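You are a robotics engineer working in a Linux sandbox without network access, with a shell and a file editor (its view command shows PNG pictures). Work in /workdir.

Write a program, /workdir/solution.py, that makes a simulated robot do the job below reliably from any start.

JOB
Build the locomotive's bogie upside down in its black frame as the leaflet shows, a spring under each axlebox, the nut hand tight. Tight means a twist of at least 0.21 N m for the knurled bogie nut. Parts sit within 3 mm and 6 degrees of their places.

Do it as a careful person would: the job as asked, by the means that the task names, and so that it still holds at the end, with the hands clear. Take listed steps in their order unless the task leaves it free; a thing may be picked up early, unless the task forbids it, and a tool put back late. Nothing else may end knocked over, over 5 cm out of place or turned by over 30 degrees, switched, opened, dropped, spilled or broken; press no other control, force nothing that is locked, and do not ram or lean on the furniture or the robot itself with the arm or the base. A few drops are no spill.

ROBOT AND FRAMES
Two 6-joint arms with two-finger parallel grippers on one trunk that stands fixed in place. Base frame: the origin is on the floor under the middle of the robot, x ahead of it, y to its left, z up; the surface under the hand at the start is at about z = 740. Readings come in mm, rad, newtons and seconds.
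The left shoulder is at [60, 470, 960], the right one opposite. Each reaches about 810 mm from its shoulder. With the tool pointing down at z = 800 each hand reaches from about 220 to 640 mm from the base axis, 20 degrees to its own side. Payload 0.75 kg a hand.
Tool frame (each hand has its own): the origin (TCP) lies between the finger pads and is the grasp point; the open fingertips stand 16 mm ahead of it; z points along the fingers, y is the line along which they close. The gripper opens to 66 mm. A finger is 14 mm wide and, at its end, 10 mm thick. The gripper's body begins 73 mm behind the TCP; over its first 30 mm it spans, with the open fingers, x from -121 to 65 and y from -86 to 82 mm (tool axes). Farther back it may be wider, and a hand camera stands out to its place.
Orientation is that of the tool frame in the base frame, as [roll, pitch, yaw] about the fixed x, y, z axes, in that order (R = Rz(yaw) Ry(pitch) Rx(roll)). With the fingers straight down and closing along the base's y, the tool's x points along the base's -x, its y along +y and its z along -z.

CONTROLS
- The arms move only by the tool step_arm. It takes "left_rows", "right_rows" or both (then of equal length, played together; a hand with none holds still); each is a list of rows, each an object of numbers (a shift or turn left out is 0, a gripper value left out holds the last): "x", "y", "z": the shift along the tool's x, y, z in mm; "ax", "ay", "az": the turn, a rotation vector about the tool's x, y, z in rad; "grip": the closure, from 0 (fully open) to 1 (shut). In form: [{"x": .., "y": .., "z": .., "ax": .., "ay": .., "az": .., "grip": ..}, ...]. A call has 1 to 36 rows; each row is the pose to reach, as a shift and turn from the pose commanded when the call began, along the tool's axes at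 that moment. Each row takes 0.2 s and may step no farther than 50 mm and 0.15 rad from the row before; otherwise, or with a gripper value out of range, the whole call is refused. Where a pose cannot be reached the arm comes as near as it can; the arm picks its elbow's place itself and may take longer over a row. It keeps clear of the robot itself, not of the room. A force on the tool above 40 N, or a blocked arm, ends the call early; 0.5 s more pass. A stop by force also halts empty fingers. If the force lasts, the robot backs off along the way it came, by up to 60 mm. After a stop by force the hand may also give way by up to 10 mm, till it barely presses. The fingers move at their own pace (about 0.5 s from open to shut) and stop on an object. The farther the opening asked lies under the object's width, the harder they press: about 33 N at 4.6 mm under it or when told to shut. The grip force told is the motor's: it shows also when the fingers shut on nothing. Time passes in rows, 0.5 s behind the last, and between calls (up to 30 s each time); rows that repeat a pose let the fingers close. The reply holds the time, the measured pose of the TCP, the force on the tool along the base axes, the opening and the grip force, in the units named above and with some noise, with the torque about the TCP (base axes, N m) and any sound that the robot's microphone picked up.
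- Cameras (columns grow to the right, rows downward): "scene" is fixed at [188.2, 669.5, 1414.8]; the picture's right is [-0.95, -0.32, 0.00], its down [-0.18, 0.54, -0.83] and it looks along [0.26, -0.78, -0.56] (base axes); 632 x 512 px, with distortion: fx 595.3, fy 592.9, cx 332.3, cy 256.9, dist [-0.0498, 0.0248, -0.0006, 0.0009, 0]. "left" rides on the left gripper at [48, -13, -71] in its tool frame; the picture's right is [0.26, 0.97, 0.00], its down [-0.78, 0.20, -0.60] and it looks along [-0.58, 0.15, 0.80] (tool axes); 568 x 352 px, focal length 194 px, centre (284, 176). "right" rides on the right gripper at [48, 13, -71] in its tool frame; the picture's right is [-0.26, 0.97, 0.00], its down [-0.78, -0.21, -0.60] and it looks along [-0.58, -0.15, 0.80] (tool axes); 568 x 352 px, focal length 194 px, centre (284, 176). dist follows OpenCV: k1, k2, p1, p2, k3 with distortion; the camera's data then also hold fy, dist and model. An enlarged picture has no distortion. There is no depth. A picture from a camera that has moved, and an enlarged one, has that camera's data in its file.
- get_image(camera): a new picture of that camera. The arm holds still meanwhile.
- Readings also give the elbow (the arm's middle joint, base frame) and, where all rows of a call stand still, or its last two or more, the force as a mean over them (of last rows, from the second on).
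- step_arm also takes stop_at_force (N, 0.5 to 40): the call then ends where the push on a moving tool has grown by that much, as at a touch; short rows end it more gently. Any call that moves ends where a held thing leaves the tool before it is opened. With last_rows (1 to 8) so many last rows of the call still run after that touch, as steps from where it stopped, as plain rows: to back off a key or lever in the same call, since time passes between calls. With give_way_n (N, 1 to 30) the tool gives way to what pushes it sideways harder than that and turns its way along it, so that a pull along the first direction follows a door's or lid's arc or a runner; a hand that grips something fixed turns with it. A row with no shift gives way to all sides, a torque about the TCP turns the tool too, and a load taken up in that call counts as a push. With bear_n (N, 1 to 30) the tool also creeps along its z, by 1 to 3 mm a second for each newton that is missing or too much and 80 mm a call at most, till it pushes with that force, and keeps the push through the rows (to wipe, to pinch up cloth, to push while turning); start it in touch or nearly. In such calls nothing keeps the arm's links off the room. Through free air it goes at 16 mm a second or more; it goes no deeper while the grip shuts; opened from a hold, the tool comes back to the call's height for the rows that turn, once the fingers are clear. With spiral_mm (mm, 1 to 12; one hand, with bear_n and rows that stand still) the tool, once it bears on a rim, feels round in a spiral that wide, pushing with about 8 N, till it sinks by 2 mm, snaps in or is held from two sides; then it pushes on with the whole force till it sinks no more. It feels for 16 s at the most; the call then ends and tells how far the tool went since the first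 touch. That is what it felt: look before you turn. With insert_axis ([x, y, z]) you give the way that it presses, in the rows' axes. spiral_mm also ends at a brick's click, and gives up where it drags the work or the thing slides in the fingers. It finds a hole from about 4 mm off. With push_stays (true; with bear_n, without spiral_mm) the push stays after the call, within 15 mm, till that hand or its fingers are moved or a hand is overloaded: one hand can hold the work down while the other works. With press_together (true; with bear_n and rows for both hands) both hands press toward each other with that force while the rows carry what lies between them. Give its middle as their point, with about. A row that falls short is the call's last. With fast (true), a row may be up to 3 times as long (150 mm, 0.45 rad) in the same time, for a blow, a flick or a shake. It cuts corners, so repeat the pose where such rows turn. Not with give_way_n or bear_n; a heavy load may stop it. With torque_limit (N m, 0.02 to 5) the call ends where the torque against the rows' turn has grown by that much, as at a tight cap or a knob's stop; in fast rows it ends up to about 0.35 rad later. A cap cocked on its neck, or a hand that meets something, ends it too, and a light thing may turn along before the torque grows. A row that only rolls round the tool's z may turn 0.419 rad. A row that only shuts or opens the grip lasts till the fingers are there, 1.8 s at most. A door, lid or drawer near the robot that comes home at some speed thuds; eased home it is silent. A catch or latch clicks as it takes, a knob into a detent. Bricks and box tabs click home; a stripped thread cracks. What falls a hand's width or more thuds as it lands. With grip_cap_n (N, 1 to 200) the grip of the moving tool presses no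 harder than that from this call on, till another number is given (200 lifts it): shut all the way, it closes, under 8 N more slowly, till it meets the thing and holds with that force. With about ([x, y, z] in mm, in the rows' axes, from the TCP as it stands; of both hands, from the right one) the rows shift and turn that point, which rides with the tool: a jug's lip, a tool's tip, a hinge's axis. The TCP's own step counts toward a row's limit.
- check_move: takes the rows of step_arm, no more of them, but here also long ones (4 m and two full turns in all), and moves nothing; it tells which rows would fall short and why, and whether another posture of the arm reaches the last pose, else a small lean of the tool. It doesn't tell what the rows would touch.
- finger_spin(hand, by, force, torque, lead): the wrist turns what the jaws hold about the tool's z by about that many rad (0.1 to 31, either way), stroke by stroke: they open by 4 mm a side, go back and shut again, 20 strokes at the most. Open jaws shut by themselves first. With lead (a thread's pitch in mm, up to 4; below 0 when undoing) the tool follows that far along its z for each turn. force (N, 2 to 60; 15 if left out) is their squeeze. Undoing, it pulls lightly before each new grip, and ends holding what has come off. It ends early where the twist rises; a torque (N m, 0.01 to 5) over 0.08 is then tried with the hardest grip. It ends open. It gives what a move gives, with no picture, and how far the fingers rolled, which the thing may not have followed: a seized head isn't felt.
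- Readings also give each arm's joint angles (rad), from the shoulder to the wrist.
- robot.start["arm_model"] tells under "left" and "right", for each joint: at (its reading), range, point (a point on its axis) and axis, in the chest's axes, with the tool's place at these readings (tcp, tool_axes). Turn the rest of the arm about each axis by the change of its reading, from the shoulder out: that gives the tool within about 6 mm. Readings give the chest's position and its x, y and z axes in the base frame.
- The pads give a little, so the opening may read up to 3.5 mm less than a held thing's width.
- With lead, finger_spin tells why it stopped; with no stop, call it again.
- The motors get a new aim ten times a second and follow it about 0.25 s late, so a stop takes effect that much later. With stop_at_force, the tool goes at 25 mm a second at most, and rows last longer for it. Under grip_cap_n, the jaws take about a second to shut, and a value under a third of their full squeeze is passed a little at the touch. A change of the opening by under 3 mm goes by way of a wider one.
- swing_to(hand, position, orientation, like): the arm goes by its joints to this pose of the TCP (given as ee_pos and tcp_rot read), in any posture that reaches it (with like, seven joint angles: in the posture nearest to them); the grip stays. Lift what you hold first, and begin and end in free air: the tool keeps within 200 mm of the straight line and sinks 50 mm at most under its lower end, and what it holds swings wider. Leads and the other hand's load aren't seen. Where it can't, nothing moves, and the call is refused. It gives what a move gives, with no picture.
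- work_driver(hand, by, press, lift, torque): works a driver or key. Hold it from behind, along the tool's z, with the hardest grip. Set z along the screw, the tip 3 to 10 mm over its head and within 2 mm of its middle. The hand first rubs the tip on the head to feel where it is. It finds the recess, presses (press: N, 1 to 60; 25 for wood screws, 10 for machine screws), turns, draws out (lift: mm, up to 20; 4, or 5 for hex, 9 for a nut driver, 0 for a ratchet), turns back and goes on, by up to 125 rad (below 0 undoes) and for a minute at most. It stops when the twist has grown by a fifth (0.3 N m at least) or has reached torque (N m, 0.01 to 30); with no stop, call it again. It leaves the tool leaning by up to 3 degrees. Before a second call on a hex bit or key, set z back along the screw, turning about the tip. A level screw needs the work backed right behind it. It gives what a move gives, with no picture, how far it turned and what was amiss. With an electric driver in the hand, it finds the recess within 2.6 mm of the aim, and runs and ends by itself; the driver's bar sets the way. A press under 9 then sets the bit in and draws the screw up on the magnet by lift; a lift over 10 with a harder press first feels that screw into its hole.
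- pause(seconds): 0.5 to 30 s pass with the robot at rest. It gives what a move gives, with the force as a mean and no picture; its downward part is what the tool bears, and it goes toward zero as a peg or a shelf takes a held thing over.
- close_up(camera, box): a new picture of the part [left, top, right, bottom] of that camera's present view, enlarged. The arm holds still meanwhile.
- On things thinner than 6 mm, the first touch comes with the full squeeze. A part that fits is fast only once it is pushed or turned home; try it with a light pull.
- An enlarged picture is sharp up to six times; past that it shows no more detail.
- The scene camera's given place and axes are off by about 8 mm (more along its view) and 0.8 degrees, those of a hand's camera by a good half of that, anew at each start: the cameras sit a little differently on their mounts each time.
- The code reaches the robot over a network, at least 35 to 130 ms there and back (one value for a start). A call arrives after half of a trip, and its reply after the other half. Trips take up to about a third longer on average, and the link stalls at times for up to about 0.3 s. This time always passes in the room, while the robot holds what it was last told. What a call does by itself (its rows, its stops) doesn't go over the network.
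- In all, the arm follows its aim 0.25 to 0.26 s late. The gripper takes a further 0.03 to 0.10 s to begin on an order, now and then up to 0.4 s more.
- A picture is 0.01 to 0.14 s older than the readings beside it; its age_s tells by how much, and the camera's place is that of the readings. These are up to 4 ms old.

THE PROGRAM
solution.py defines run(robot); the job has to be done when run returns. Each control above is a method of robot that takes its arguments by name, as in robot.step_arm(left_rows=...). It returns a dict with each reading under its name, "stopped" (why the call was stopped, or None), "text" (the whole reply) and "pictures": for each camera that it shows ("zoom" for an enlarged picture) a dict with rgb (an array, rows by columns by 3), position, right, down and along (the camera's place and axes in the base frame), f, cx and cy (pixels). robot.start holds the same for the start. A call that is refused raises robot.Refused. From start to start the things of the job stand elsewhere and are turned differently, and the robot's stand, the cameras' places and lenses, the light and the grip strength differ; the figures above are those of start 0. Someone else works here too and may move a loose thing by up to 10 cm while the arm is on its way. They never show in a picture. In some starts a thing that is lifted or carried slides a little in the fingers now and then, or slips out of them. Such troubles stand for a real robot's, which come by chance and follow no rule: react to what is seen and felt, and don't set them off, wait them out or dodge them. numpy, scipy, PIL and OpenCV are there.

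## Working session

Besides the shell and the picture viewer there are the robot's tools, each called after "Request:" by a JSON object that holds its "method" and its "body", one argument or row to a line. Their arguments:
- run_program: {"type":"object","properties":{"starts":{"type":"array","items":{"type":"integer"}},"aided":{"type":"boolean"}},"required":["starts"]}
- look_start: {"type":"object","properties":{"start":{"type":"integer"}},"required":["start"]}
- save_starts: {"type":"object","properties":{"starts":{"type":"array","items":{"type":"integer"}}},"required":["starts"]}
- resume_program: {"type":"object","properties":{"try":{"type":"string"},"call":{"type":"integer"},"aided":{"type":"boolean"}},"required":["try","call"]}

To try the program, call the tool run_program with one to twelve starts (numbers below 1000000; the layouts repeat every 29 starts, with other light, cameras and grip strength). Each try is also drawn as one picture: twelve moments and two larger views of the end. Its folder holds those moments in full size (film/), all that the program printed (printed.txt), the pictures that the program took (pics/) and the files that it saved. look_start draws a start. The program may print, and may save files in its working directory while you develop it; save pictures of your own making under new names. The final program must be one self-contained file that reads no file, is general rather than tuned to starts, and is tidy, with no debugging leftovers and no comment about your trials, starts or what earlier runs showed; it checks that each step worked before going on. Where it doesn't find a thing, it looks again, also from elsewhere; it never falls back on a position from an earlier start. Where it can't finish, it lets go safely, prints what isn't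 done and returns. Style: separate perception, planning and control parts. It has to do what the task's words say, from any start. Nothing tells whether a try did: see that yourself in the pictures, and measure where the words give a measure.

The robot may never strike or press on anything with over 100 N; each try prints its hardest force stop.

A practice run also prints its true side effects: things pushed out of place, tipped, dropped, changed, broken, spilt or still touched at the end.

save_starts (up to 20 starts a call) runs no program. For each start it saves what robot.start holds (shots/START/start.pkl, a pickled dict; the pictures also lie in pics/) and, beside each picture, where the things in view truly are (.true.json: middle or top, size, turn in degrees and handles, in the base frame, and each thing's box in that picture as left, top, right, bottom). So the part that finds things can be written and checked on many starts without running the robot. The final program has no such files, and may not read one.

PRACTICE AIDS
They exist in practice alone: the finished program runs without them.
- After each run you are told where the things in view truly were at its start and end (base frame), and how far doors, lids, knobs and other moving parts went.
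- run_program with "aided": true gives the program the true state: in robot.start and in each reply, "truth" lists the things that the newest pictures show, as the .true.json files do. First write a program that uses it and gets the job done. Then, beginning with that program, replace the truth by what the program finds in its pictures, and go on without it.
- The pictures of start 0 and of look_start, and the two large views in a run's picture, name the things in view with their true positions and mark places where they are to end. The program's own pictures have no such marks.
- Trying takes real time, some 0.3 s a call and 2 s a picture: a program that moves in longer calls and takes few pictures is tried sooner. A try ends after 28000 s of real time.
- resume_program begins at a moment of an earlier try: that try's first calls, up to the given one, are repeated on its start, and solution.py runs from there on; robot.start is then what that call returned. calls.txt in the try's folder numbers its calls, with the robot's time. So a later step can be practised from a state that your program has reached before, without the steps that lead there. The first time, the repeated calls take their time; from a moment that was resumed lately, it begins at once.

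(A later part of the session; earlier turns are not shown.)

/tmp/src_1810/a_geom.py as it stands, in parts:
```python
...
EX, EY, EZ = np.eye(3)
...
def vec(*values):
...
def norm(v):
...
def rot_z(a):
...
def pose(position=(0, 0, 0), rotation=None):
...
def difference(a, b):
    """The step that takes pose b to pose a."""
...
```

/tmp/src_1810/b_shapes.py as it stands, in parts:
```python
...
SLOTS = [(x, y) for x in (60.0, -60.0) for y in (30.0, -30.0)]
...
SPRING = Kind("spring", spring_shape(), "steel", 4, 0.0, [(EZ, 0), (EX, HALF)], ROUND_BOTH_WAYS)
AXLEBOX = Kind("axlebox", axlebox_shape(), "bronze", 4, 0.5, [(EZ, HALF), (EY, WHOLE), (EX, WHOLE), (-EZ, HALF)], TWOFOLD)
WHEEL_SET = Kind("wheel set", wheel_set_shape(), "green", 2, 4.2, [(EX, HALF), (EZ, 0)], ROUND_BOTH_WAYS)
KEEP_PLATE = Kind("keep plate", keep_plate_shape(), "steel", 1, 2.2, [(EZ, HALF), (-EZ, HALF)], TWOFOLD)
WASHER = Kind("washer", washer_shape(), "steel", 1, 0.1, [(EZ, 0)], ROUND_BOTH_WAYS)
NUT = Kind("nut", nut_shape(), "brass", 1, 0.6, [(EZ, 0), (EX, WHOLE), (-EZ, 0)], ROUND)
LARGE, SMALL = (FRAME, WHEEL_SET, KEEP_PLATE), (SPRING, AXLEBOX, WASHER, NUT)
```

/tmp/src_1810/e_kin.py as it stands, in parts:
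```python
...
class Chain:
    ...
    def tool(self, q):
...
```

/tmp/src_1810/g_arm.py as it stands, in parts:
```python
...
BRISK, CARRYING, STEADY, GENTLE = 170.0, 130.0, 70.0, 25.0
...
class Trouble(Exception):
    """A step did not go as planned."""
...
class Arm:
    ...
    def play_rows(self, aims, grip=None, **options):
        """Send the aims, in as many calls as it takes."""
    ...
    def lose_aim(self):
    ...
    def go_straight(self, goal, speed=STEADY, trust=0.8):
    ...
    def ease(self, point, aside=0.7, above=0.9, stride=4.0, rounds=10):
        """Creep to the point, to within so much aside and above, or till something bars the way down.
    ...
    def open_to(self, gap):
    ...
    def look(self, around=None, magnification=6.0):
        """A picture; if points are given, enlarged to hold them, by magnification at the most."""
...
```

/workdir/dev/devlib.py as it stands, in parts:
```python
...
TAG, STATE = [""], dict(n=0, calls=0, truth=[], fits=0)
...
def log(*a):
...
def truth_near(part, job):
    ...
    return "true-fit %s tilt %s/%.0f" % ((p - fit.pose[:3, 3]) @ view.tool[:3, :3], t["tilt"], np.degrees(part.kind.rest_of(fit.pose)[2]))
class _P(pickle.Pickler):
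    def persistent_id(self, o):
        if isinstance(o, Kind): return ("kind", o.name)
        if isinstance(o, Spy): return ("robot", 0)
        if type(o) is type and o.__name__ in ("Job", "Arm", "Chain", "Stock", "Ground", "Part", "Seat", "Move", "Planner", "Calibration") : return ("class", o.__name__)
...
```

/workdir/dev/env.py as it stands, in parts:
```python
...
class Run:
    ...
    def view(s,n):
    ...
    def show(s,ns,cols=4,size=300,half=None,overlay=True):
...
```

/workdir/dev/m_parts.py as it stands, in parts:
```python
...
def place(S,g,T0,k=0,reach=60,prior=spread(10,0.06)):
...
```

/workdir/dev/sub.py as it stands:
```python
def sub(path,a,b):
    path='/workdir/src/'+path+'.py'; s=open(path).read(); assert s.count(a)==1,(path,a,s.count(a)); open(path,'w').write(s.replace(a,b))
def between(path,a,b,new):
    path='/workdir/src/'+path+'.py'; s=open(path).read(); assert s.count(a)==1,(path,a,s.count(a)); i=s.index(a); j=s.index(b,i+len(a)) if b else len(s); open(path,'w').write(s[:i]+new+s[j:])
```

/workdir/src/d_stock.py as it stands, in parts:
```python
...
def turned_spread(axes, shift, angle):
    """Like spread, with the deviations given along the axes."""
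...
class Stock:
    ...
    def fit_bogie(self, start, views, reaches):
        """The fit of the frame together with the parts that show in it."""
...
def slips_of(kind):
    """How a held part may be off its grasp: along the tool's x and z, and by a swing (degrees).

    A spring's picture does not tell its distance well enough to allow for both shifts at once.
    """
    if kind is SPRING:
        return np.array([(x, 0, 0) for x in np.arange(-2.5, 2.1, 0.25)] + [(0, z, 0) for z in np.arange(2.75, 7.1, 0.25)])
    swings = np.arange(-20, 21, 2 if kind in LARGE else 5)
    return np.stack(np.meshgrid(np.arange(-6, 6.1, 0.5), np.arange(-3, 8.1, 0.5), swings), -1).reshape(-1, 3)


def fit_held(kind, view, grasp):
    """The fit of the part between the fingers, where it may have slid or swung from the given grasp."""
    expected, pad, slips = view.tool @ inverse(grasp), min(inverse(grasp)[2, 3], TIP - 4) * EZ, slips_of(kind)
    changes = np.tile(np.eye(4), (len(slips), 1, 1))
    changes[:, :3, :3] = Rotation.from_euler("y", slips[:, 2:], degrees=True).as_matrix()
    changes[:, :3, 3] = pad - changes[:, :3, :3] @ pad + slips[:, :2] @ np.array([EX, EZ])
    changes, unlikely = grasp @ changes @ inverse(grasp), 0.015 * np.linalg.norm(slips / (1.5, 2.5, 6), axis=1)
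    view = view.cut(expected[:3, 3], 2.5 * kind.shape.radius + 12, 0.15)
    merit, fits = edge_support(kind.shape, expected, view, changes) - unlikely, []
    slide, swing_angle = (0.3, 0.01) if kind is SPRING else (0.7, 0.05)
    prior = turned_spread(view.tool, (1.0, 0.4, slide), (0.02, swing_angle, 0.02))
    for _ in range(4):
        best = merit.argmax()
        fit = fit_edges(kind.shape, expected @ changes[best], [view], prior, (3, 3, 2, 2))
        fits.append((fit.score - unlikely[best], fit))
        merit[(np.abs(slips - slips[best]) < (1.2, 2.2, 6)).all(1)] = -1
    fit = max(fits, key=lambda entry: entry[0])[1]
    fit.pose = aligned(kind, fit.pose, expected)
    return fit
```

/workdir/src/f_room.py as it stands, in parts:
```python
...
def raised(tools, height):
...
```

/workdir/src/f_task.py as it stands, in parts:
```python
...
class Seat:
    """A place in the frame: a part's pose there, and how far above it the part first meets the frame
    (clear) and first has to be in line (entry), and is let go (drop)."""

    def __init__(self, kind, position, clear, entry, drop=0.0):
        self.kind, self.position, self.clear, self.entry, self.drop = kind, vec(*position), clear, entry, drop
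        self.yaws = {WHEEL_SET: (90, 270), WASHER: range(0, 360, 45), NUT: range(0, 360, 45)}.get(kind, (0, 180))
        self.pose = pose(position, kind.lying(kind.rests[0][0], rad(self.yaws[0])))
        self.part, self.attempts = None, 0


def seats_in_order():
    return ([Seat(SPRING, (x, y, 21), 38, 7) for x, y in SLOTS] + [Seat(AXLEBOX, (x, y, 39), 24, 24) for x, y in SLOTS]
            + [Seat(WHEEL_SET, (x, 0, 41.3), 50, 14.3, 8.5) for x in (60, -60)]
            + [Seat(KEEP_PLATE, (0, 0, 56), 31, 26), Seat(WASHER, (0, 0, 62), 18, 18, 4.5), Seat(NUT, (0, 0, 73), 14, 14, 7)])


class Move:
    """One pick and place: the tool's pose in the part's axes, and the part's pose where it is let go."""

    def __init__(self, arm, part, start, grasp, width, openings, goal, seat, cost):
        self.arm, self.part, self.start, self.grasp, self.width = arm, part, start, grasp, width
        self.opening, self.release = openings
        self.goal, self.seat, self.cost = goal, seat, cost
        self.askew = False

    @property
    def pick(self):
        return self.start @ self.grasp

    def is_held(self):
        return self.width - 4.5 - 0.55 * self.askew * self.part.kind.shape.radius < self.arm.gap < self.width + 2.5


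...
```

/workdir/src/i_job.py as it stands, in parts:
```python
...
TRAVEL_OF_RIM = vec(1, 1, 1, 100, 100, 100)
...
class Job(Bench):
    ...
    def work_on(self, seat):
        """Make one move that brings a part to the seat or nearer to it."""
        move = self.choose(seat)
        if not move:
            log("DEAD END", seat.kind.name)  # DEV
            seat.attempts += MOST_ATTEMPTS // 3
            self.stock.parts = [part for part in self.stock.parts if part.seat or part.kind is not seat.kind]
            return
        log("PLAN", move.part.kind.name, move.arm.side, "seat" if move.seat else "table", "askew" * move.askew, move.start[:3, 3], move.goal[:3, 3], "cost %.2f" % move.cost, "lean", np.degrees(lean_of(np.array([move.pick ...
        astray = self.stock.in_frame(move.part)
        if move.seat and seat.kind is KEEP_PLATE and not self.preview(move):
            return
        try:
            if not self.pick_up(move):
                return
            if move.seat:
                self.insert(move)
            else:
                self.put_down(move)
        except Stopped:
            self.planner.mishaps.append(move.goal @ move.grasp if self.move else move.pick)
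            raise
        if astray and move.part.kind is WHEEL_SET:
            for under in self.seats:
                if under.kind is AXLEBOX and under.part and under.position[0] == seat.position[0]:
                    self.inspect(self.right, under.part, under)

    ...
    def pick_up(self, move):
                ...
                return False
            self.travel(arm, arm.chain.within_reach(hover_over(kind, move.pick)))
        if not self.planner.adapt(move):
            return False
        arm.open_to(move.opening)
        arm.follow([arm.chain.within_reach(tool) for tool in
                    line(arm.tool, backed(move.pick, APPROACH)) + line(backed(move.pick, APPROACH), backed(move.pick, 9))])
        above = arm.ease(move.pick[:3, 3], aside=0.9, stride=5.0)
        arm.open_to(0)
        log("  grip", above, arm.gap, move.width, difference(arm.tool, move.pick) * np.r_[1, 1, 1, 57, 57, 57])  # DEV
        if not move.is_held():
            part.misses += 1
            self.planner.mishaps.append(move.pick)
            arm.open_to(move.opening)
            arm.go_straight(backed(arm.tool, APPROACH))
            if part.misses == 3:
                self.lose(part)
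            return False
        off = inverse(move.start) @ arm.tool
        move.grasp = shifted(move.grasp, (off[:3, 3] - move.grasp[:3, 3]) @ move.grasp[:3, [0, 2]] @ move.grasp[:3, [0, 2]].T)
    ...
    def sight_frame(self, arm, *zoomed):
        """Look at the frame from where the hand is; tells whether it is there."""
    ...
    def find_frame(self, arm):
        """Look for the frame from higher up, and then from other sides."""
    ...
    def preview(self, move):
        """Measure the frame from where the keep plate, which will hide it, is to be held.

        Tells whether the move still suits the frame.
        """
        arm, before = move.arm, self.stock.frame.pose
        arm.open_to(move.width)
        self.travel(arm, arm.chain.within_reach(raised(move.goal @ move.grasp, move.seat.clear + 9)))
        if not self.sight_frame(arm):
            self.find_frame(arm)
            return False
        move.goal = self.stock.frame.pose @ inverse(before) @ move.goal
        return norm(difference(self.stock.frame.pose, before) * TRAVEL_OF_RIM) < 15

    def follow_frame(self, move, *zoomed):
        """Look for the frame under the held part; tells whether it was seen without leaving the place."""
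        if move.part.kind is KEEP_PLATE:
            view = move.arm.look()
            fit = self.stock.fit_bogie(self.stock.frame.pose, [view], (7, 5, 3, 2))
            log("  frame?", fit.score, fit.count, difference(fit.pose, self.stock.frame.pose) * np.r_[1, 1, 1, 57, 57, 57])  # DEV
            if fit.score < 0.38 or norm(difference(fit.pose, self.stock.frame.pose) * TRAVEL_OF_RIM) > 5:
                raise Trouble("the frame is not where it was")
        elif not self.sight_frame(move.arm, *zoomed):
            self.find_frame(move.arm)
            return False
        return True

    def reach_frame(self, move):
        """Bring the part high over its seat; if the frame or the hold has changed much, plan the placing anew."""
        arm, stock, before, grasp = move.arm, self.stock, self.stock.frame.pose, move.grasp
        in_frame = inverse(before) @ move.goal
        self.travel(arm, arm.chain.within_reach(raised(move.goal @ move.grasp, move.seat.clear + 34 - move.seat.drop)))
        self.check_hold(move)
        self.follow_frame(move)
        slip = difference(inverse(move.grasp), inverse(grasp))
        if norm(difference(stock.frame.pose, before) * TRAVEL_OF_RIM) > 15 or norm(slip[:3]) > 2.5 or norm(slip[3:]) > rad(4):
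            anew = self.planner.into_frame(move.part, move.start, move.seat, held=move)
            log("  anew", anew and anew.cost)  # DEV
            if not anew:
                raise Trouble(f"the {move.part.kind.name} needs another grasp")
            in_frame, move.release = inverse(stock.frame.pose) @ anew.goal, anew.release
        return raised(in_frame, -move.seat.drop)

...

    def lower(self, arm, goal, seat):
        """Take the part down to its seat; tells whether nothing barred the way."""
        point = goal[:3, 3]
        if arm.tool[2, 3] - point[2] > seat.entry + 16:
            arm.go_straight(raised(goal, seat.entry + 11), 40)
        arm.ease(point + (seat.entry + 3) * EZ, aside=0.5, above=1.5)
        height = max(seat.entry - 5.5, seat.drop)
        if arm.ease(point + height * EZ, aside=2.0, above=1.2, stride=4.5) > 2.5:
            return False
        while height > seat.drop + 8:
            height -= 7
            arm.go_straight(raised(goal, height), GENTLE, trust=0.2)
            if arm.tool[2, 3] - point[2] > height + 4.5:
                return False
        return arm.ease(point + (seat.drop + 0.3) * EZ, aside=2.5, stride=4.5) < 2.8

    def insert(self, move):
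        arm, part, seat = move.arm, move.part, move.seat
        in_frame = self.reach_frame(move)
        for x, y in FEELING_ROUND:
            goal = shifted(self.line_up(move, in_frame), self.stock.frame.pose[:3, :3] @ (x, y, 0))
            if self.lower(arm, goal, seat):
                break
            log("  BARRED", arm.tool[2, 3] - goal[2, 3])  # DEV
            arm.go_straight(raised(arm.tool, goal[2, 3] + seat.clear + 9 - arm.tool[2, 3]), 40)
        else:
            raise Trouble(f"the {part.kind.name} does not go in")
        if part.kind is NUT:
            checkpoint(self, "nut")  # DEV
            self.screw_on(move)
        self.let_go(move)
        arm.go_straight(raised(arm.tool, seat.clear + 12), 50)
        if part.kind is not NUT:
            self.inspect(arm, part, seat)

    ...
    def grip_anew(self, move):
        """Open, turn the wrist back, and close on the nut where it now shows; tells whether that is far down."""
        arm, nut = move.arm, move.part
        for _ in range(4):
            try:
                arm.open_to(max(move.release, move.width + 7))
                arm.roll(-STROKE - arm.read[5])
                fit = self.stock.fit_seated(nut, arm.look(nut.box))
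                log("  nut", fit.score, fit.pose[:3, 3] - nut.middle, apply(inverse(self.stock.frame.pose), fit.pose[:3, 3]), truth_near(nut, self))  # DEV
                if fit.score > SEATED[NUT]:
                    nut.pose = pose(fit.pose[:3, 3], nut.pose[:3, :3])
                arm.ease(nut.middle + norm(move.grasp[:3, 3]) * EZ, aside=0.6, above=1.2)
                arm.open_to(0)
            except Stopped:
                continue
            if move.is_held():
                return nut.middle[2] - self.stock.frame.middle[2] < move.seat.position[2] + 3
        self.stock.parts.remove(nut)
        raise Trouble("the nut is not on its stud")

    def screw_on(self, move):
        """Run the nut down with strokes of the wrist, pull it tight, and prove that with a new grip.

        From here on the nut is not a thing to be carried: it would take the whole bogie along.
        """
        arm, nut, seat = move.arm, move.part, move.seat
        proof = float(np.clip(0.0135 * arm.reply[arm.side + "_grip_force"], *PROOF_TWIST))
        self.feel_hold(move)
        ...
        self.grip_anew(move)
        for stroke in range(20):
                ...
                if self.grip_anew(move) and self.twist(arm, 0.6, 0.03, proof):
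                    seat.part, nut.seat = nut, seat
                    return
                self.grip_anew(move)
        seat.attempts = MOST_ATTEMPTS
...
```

```bash
cd /workdir && python3 dev/lg.py 050_3 'PLAN|held|grip|sight|TROUBLE|LOST|spot|doubt|SEATED|!!' 'PLAN axlebox' 34 | cut -c1-175; python3 dev/lg.py 050_3 'PLAN|held|frame|hunt|view|TROUBLE|rows' 'hunt' 1 >/dev/null; grep -n -B14 -A16 -m1 "hunt" runs/050_start3/log.txt | grep -v "ease" | cut -c1-160
```

```text
PLAN axlebox right seat [478.7 -167.7 761.0] [370.3 -308.5 779.2] cost 0.50 lean [0.13 0.18] 18.6 32.6 27.6 [0. 0. 8.] t 486.8 cpu 87.6
  sight 0.8 True [478.5 -168.2 761.0] [-0.13 -0.52 -0.01] true [478.3 -168.1 761.] tilt 0
  grip -1.2 18.1 18.6 [0.53 0.69 -0.6 0.14 -0.43 -0.23]
  held 0.55 576 [0.09 -0.05 0.18 0.61 -0.37 0.37] true-fit [0.16 1.0 -0.38] tilt 0/1
  held 0.56 577 [0.28 0.05 -0.26 0.57 0.29 0.26] true-fit [0.12 0.48 -0.22] tilt 1/0
  SEATED axlebox 0.62 377 [0.31 0.17 -2.3 3.8 -0.13 0.44] true [368.7 -309.6 779.] tilt 0 in frame [-58.9 -31.1 39.]
PLAN axlebox right table askew [571.1 -200.6 756.2] [560. -320. 751.] cost 7.3 lean [2.7 22.5] 29.4 37.4 38.4 [-6.5 0. 14.] t 538.9 cpu 109.2
  sight 0.64 False [570.8 -200.3 756.2] [-0.31 0.32 -0.01] true [571.2 -200.5 756.] tilt 21
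  grip 12.5 19.4 29.4 [0.43 1.3 10.0 0.31 0.15 -0.11]
  !! 338 step_arm stopped in row 8 (right hand): the held thing left the tool; the commanded {}
TROUBLE the axlebox has left the fingers
LOST axlebox [570.3 -204.0 830.9]
  spot axlebox [562.5 -203.6 754.] 0.79 [562.3 -201.0 753.0]
PLAN axlebox right seat [562.3 -201.0 753.0] [429.0 -313.5 780.3] cost 2.1 lean [2.9 7.1] 18.6 26.6 27.6 [0. 0. 17.] t 590.1 cpu 114.3
  sight 0.77 False [563.3 -200.2 755.1] [1.0 0.84 2.0] true [563.2 -199.5 756.] tilt 24
  grip -0.71 18.3 18.6 [-0.72 -0.64 -0.42 -0.01 0.03 -0.12]
  !! 356 step_arm stopped in row 9 (right hand): the held thing left the tool; the commanded {}
TROUBLE the axlebox has left the fingers
LOST axlebox [543.5 -217.7 852.7]
  spot axlebox [561.8 -205.3 754.] 0.71 [562.0 -205.8 751.0]
PLAN axlebox right seat [562.0 -205.8 751.0] [429.0 -313.5 780.3] cost 1.7 lean [0.08 0.38] 18.6 23.2 27.6 [0. 0. 14.] t 624.3 cpu 119.1
  sight 0.69 False [561.5 -202.3 757.2] [-0.48 3.5 6.2] true [561.1 -203.4 756.] tilt 21
PLAN axlebox right seat [561.5 -202.3 757.2] [429.0 -313.5 780.3] cost 2.2 lean [2. 29.6] 18.6 26.6 27.6 [-0. 0. 14.] t 633.3 cpu 124.3
  sight 0.73 False [561.4 -202.5 757.1] [-0.08 -0.23 -0.13] true [561.1 -203.4 756.] tilt 21
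  grip -1.5 18.3 18.6 [0.46 0.04 -1.4 -0.4 0.24 0.29]
  held 0.6 395 [0.98 0.08 2.1 -0.4 8.0 -0.28] true-fit [-0.88 0.82 0.09] tilt 7/7
  held 0.58 396 [-0.01 -0.03 0.14 0.11 -0.51 -0.14] true-fit [-0.88 1.0 0.12] tilt 1/1
  SEATED axlebox 0.6 361 [-0.41 -0.21 -2.2 -0.03 -0.01 -0.09] true [428.7 -312.9 779.] tilt 0 in frame [-60.1 28.8 39.]
PLAN axlebox left table [411.8 30.2 761.0] [384. -16. 761.] cost 1.0 lean [7.6 7.5] 30.0 44.0 39.0 [-4.5 0. 10.] t 442.0 cpu 134.2
  sight 0.06 True [405.4 43.6 761.0] [-6.3 13.4 -0.01] true [396.3 79.2 761.] tilt 0
  sight 0.0 True [426.9 22.4 761.] [15.1 -7.8 -0.02] true [383.5 119.2 761.] tilt 0
LOST axlebox [411.8 30.2 761.0]
  spot axlebox [381.5 126.1 754.] 0.75 [382.8 120.2 761.0]
PLAN axlebox left table [382.8 120.2 761.0] [384. -16. 761.] cost 0.53 lean [7.5 7.5] 18.6 32.6 27.6 [0. 0. 11.] t 709.4 cpu 142.9
856-      rows 521 right 2  [ 557.9  -236.76  783.65] 12.2
857-  grip 0.84 12.2 13.0 [ 0.11  0.45  0.61  0.3  -0.58  0.05]
858-      rows 522 right 2  [ 558.13 -236.53  783.7 ] 12.2
859-      rows 523 right 2  [ 561.49 -235.24  787.74] 12.2
860-      rows 524 right 2  [ 560.56 -236.17  795.98] 12.2
861-    heave [-2.42 -0.37 -2.28] [6.2, 1.9, -13.3]
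862-      rows 525 right 18  [ 398.59 -312.46  868.88] 12.2
863-    view 147 f 194
864-  held 0.54 321 [-0.24 -0.14 -0.35  0.01  0.45  0.07] true-fit [ 0.84  0.15 -0.61] tilt 60/0
865-    view 148 f 194
866-  frame 0.92 20 [-1.06  0.55 -0.35 -0.23  0.09 -0.04] z 739.87
867-      rows 528 right 9  [ 395.52 -313.7   980.94] 12.2
868-    view 149 f 194
869:  hunt 0.0 0 [117.07   1.45  -0.62  -0.1    0.26 -83.57]
870-      rows 530 right 9  [ 427.53 -410.72  994.43] 12.2
871-    view 150 f 194
872-  hunt 0.15 238 [ 47.4   34.28  -0.11  -0.2    0.14 -21.69]
873-      rows 532 right 22  [ 451.59 -346.76  998.98] 12.2
874-    view 151 f 194
875-  hunt 0.0 0 [-65.88  41.46  -0.62  -0.27  -0.06  75.61]
876-      rows 534 right 19  [ 286.9  -395.7   980.74] 12.2
877-    view 152 f 194
878-  hunt 0.0 0 [ 93.26 -80.14  -0.62  -0.27  -0.08  83.57]
879-      rows 536 right 11  [ 350.58 -516.71  951.93] 12.2
880-TROUBLE the frame was not found
881-      rows 537 right 6  [ 350.52 -516.75  977.64] 12.2
882-      rows 538 right 20  [ 566.09 -503.63  818.85] 12.2
883-    view 153 f 194
884-  held 0.61 317 [0.56 0.03 4.7  0.01 0.23 0.04] true-fit [-0.97 -0.38 -0.74] tilt 56/2
885-      rows 540 right 4  [ 561.39 -509.42  800.02] 12.2
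```

```bash
cd /workdir && grep -n "PLAN wheel" runs/050_start3/log.txt | cut -c1-190; cat > /tmp/t5.py <<'EOF'
exec(open('/workdir/dev/env.py').read())
R=Run('050_3'); R.show([147,148,149,150,151,152],3,430)
EOF
python3 /tmp/t5.py; grep -h -A12 "PLAN wheel set right seat" runs/050_start*/log.txt | grep PLAN | cut -c1-190; for r in 1 3 5 9; do python3 dev/lg.py 050_$r 'PLAN|  frame' 'PLAN wheel' 16 | cut -c1-42 | tr '\n' '|'; echo; done
```

```text
325:PLAN wheel set right table  [500.89 117.45 790.99] [ 560. -240.  779.] cost 7.62 lean [45.  0.] 11.0 25.0 20.0 [ 8.02 47.5  31.94] t 314.8 cpu 77.4
844:PLAN wheel set right seat  [ 560.83 -240.37  779.  ] [ 399.94 -311.28  790.27] cost 0.40 lean [16.73  7.6 ] 13.0 27.0 22.0 [0. 0. 6.] t 902.9 cpu 162.9
893:PLAN wheel set right seat  [ 559.66 -512.51  778.67] [ 399.94 -311.28  790.27] cost 0.22 lean [0.   0.26] 13.0 27.0 22.0 [0. 0. 6.] t 975.5 cpu 183.9
948:PLAN wheel set right seat  [498.85  11.74 791.47] [ 390.71 -430.44  789.64] cost 2.41 lean [33.24 14.68] 13.0 27.0 22.0 [-0. -0.  6.] t 1033.1 cpu 213.3
PLAN wheel set right seat  [416.88 127.99 788.67] [ 568.25 -247.96  790.22] cost 3.72 lean [45.49 16.8 ] 13.0 27.0 22.0 [-0. -0.  6.] t 951.8 cpu 132.4
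PLAN wheel set right seat  [401.25  48.15 788.67] [ 522.01 -357.44  790.22] cost 1.94 lean [30.84  7.59] 13.0 27.0 22.0 [-0. -0.  6.] t 1059.0 cpu 152.1
PLAN wheel set right seat  [ 560.83 -240.37  779.  ] [ 399.94 -311.28  790.27] cost 0.40 lean [16.73  7.6 ] 13.0 27.0 22.0 [0. 0. 6.] t 902.9 cpu 162.9
PLAN wheel set right seat  [ 559.66 -512.51  778.67] [ 399.94 -311.28  790.27] cost 0.22 lean [0.   0.26] 13.0 27.0 22.0 [0. 0. 6.] t 975.5 cpu 183.9
PLAN wheel set right seat  [498.85  11.74 791.47] [ 390.71 -430.44  789.64] cost 2.41 lean [33.24 14.68] 13.0 27.0 22.0 [-0. -0.  6.] t 1033.1 cpu 213.3
PLAN wheel set right seat  [495.45 -41.29 790.89] [ 460.47 -379.88  788.88] cost 1.74 lean [16.88  7.43] 13.0 27.0 22.0 [0. 0. 6.] t 572.5 cpu 84.3
PLAN wheel set right seat  [368.3   13.89 788.67] [ 440.26 -499.16  788.95] cost 0.74 lean [30.84  7.66] 13.0 27.0 22.0 [-0. -0.  6.] t 641.3 cpu 96.4
PLAN wheel set right seat  [596.8   20.26 790.77] [ 612.26 -401.27  791.54] cost 8.24 lean [52.5   7.67] 11.0 25.0 20.0 [-18.87 -47.5   26.59] t 856.0 cpu 101.2
PLAN wheel set right seat  [463.83 -18.34 788.67] [ 492.54 -408.03  791.15] cost 1.68 lean [16.73  7.3 ] 13.0 27.0 22.0 [0. 0. 6.] t 953.6 cpu 118.8
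PLAN wheel set left table [545.4 74.3 790.|PLAN spring left table [619.4 95.0 757.] [|PLAN spring right seat [416.9 -14.8 757.] |  frame 0.74 937 [0.18 -0.1 0.02 0.24 0.15|  frame 0.73 901 [-0.1 -0.13 -0.04 0.01 -0|  frame 0.77 1218 [-0. -0.18 -0.15 0.12 0.|PLAN axlebox right seat [396.9 60.9 761.0]|  frame 0.77 640 [-0.39 0.87 -0.31 -0.33 0|  frame 0.77 635 [-0.27 -0.35 0.13 0.14 -0|  frame 0.75 544 [-0.88 -0.55 0.34 0.31 -0|  frame 0.81 572 [-0.12 0.54 -0.43 -0.25 0|PLAN axlebox left table [394.1 106.0 761.0|PLAN axlebox right seat [416.9 -1.4 761.] |  frame 0.71 496 [0.11 -0.07 0.41 0.22 0.3|  frame 0.69 419 [0.22 -0.24 0.14 -0.17 -0|  frame 0.75 1000 [0.92 -0.75 -0.12 0.33 0|
PLAN wheel set right table [500.8 117.4 79|PLAN spring left table [583.8 83.8 747.4] |PLAN spring left table [584.2 84.5 747.] [|PLAN spring right seat [383.4 -16.2 757.] |  frame 0.78 838 [0.15 -0.09 0.46 0.15 -0.|  frame 0.77 724 [-0.01 -0.07 -0.01 -0.02 |  frame 0.75 1408 [-0.25 0.3 -0.28 -0.05 0|PLAN axlebox right seat [478.7 -167.7 761.|  frame 0.78 689 [-0.34 -0.54 0.1 -0.03 0.|  frame 0.79 580 [0.24 -0.08 -0.36 0.18 -0|  frame 0.81 587 [-0.91 0.17 1.0 0.04 0.03|PLAN axlebox right table askew [571.1 -200|PLAN axlebox right seat [562.3 -201.0 753.|PLAN axlebox right seat [562.0 -205.8 751.|PLAN axlebox right seat [561.5 -202.3 757.|  frame 0.8 676 [0.82 -0.13 -0.29 -0.11 -0|
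PLAN wheel set right seat [495.4 -41.2 790|  frame 0.78 314 [1.6 -1.0 0.21 0.36 -0.12|  frame 0.77 486 [0.09 0.08 -0.12 -0. 0.09|  frame 0.73 900 [-0.15 -0.09 -0.18 -0.13 |PLAN wheel set left table [548.7 134.8 778|PLAN wheel set right seat [368.3 13.8 788.|  frame 0.82 343 [-0.57 0.12 0.27 -0.01 -0|  frame 0.8 426 [0.33 0.48 -0.87 0.32 -0.0|  frame 0.72 535 [-1.6 -0.57 -0.43 -0.76 0|PLAN keep plate right seat [473.1 -156.2 7|  frame 0.75 917 [1.8 0.07 1.6 0.39 -0.14 |  frame? 0.61 608 [0.11 0.08 -1.1 0.38 -0.|  frame? 0.58 793 [-0.11 -0.48 0.41 -0.47 |  frame? 0.6 1154 [-0.01 -0.36 -0.03 -0.42|  frame 0.54 217 [-0.93 0.18 -0.13 0.01 0.|PLAN washer right seat [336.2 -148.8 759.9|
PLAN wheel set right seat [596.8 20.2 790.|  frame 0.79 752 [-0.61 0.78 -0.35 0.21 -0|  frame 0.8 699 [-0.31 -0.21 -0.23 -0.14 -|  frame 0.81 689 [0.17 0.21 -0.04 0.04 -0.|  frame 0.74 1059 [0.81 -0.44 0.54 0.16 0.|PLAN wheel set left table [631.5 211.9 783|PLAN wheel set right seat [463.8 -18.3 788|  frame 0.73 281 [-0.28 -0.75 0.57 0.48 0.|  frame 0.79 267 [-0.09 -0.05 -0.22 0.19 0|  frame 0.76 292 [-0.08 0.04 0.35 0.01 0.1|  frame 0.71 809 [0.2 0.23 -0.26 -0.21 -0.|PLAN keep plate right seat [578.6 -96.1 76|  frame 0.76 787 [-0.46 -0.24 -0.52 -0.29 |  frame? 0.62 1015 [0.3 -0.71 -0.66 -0.68 |  frame? 0.61 954 [0.02 -0.57 -0.43 -0.21 |  frame 0.83 188 [-0.22 1.5 0.46 -0. 0.4 -|
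```

View /tmp/a.png

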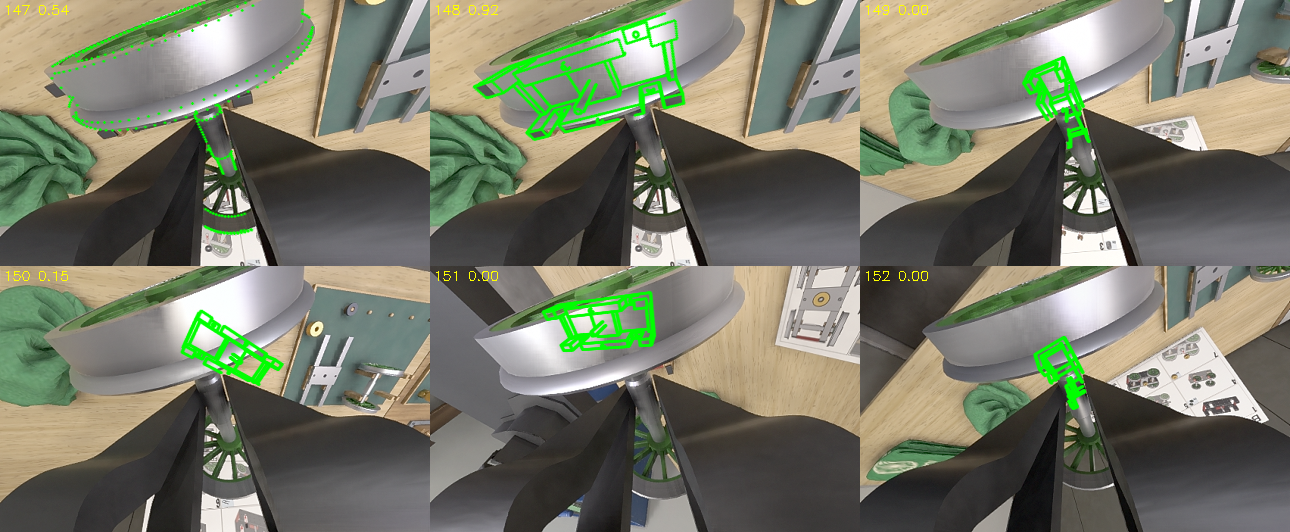

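```bash
cd /workdir && cat > /tmp/ed6.py <<'EOF'
exec(open('dev/sub.py').read())
sub('i_job','if move.seat and seat.kind is KEEP_PLATE and not','if move.seat and seat.kind in LARGE and not')
sub('i_job','''"""Measure the frame from where the keep plate, which will hide it, is to be held.''','''"""Measure the frame from where a large part, which may hide it, is to be held.''')
between('i_job','    def follow_frame(self, move, *zoomed):','    def reach_frame(self, move):','''    def follow_frame(self, move, *zoomed):
        """Look for the frame under the held part; tells whether it was seen without leaving the place.

        What shows past the keep plate, and at times past a wheel, only serves to confirm the preview.
        """
        arm, kind, frame = move.arm, move.part.kind, self.stock.frame
        if kind is not KEEP_PLATE and self.sight_frame(arm, *zoomed):
            return True
        if kind in SMALL:
            self.find_frame(arm)
            return False
        fit = self.stock.fit_bogie(frame.pose, [arm.look()], (7, 5, 3, 2))
        log("  frame?", fit.score, fit.count, difference(fit.pose, frame.pose) * np.r_[1, 1, 1, 57, 57, 57])  # DEV
        if fit.score < 0.38 or norm(difference(fit.pose, frame.pose) * TRAVEL_OF_RIM) > 5:
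            self.planner.mishaps.append(move.goal @ move.grasp)
            raise Trouble("the frame does not show where it was")
        return True

''')
between('i_job','    def lower(self, arm, goal, seat):','    def insert(self, move):','''    def lower(self, arm, goal, seat):
        """Take the part down till it is to be let go, or till something bars the way."""
        point = goal[:3, 3]
        if arm.tool[2, 3] - point[2] > seat.entry + 16:
            arm.go_straight(raised(goal, seat.entry + 11), 40)
        arm.ease(point + (seat.entry + 3) * EZ, aside=0.5, above=1.5)
        height = max(seat.entry - 5.5, seat.drop)
        if arm.ease(point + height * EZ, aside=2.0, above=1.2, stride=4.5) > 2.5:
            return
        while height > seat.drop + 8:
            height -= 7
            arm.go_straight(raised(goal, height), GENTLE, trust=0.2)
            if arm.tool[2, 3] - point[2] > height + 4.5:
                return
        arm.ease(point + (seat.drop + 0.3) * EZ, aside=2.5, stride=4.5)

''')
sub('i_job','''            if self.lower(arm, goal, seat):
                break
''','''            self.lower(arm, goal, seat)
            if arm.tool[2, 3] - goal[2, 3] < seat.guided:
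                log("  down", arm.tool[2, 3] - goal[2, 3])  # DEV
                break
''')
sub('f_task','''    (clear) and first has to be in line (entry), and is let go (drop)."""

    def __init__(self, kind, position, clear, entry, drop=0.0):
        self.kind, self.position, self.clear, self.entry, self.drop = kind, vec(*position), clear, entry, drop
''','''    (clear), has to be in line (entry), would slide home by itself (guided) and is to be let go (drop)."""

    def __init__(self, kind, position, clear, entry, guided, drop=0.0):
        self.kind, self.position = kind, vec(*position)
        self.clear, self.entry, self.guided, self.drop = clear, entry, guided, drop
''')
between('f_task','def seats_in_order():','class Move:','''def seats_in_order():
    return ([Seat(SPRING, (x, y, 21), 38, 7, 3.1) for x, y in SLOTS] + [Seat(AXLEBOX, (x, y, 39), 24, 24, 13) for x, y in SLOTS]
            + [Seat(WHEEL_SET, (x, 0, 41.3), 50, 14.3, 11.6, 8.5) for x in (60, -60)]
            + [Seat(KEEP_PLATE, (0, 0, 56), 31, 26, 3.1), Seat(WASHER, (0, 0, 62), 18, 18, 10, 4.5), Seat(NUT, (0, 0, 73), 14, 14, 10.1, 7)])


''')
sub('i_job','''        arm.open_to(0)
        log("  grip", above''','''        if above < 5:
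            arm.open_to(0)
        log("  grip", above''')
sub('i_job','''        if not move.is_held():
            part.misses += 1''','''        if above >= 5 or not move.is_held():
            part.misses += 1''')
sub('d_stock','''np.linalg.norm(slips / (1.5, 2.5, 6), axis=1)''','''np.linalg.norm(slips / (1.5, 2.5, 6 if kind in LARGE else 1.3), axis=1)''')
sub('d_stock','''    slide, swing_angle = (0.3, 0.01) if kind is SPRING else (0.7, 0.05)
    prior = turned_spread(view.tool, (1.0, 0.4, slide), (0.02, swing_angle, 0.02))
''','''    prior = turned_spread(view.tool, (1.0, 0.4, 0.3 if kind is SPRING else 0.7), (0.02, 0.05 if kind in LARGE else 0.015, 0.02))
''')
sub('d_stock','2 if kind in LARGE else 5)','2 if kind in LARGE else 4)')
sub('i_job','''                    seat.part, nut.seat = nut, seat
''','''                    seat.part, nut.seat = nut, seat
                    measure_tightness(self, move)  # DEV
''')
sub('i_job','''truth_near(nut, self))  # DEV''','''truth_near(nut, self), nut_turn())  # DEV''')
EOF
python3 /tmp/ed6.py; sed -n 1,30p dev/devlib.py | cut -c1-200; grep -n "class Spy" -A32 dev/devlib.py | cut -c1-200
```

```text
import pickle, time, os, sys
np.set_printoptions(precision=2, suppress=True, linewidth=250)
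TAG, STATE = [""], dict(n=0, calls=0, truth=[], fits=0)
cpu = lambda: round(time.process_time(), 1)
def log(*a):
    a = [round(float(x), 2) if isinstance(x, (float, np.floating)) else x for x in a]
    with open("log.txt", "a") as f: print(*a, file=f)
def keep_view(view, picture):
    STATE["n"] += 1; view.n = STATE["n"]; STATE["view"] = view
    with open("views%02d.pks" % (STATE["n"] // 60), "ab") as f:
        pickle.dump(dict(n=view.n, picture={**picture, "rgb": cv2.imencode(".png", picture["rgb"])[1]}, camera=view.camera, tool=view.tool, joints=view.joints, gap=view.gap, side=view.side), f)
    log("    view", view.n, "f %.0f" % view.f)
def note_lag(arm, aim, moved, trust, way):
    with open("lags.pks", "ab") as f: pickle.dump((arm.side, STATE["calls"], arm.read.copy(), aim, moved, arm.heading.copy(), arm.load, trust, len(way), arm.reply[arm.side + "_force"]), f)
def note_fit(view, kind, fit):
    with open("fits.pks", "ab") as f: pickle.dump((view.n, kind.name, fit.pose, fit.score, [(getattr(s, "label", None), p) for s, p, _ in view.screens]), f)
for _k in LARGE + SMALL: _k.shape.label = _k.name
NAMES = {'bogie frame': 'frame', 'bogie spring': 'spring', 'bronze axlebox': 'axlebox', 'wheel set': 'wheel set', 'keep plate': 'keep plate', 'thick washer': 'washer', 'knurled bogie nut': 'nut'}
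def truth_near(part, job):
    T = STATE["truth"]
    if "board" not in STATE: return ""
    M = job.stock.ground.board @ inverse(flat_pose(*STATE["board"][:2], 0))
    c = [(apply(M, t["centre"]), t) for t in T if NAMES.get(t["name"]) == part.kind.name]
    if not c: return ""
    p, t = min(c, key=lambda e: norm(e[0] - part.middle))
    out = "true %s tilt %s" % (p, t["tilt"])
    F = [t for t in T if t["name"] == "bogie frame"]
    if F and norm(vec(*t['centre'])[:2] - F[0]['centre'][:2]) < 110: out += " in frame %s" % apply(inverse(flat_pose(*F[0]["centre"][:2], rad(F[0]["yaw"]))), t["centre"])
    return out
52:class Spy:
53-    def __init__(self, robot): self.robot, self.start, self.Refused = robot, robot.start, robot.Refused; self.note(robot.start)
54-    def note(self, r):
55-        if r.get("truth"):
56-            STATE["truth"] = r["truth"]
57-            for t in r["truth"]:
58-                if t["name"] in NAMES or "parts board" in t["name"]: STATE.setdefault("all", {})[t["name"], tuple(np.round(np.array(t["centre"]) / 3))] = t
59-            for t in r["truth"]:
60-                if t["name"] == "bogie parts board": STATE["board"] = t["centre"]
61-        r.pop("truth", None)
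62-    def __getattr__(self, name):
63-        def call(**k):
64-            STATE["calls"] += 1
65-            r = getattr(self.robot, name)(**k); self.note(r)
66-            odd = {key: r[key] for key in r if not key.startswith(("left_", "right_", "chest")) and key not in ("text", "stopped", "time_s", "pictures", "taken") and "joints allow" not in key and "
67-            if odd or r["stopped"]: log("  !!", STATE["calls"], name, r["stopped"] and r["stopped"][:75], odd)
68-            return r
69-        return call
70-RESUME = None  #R
71-def resumed(robot):
72-    spy = Spy(robot)
73-    if RESUME: job = load_job(RESUME, spy); STATE["calls"] = int(os.path.basename(RESUME)[4:8])
74-    else: job = Job(spy)
75-    for a in (job.left, job.right):
76-        if not hasattr(a, "load"): a.load = 0.0; a.sag -= DROOP * a.chain.rates(a.read)[2]
77-    job.robot = job.left.robot = job.right.robot = spy
78-    return job
```

```bash
cd /workdir && python3 - <<'EOF'
s=open('dev/devlib.py').read()
s=s.replace('class _P(pickle.Pickler):','''def nut_turn():
    T = {t["name"]: t for t in STATE["truth"]}
    return "turn %.0f frame %.0f" % ((T["knurled bogie nut"]["yaw"] - T["bogie frame"]["yaw"]) % 360, T["bogie frame"]["yaw"]) if "knurled bogie nut" in T and "bogie frame" in T else ""
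def measure_tightness(job, move):
    if "board" not in STATE: return
    arm = move.arm; job.grip_anew(move); q0 = arm.read[5]; out = []
    for k in range(12):
        arm.play_rows([arm.aim @ pose(rotation=rot_z(0.025))] * 3)
        out.append("%.3f/%.2f/%s" % (arm.read[5] - q0, arm.reply[arm.side + "_torque"][2], nut_turn()[5:].replace(" frame ", ",")))
    log("  TIGHT", " ".join(out))
    arm.lose_aim()
class _P(pickle.Pickler):''',1)
open('dev/devlib.py','w').write(s)
EOF
python3 dev/build.py
```

```text
2961 lines
```

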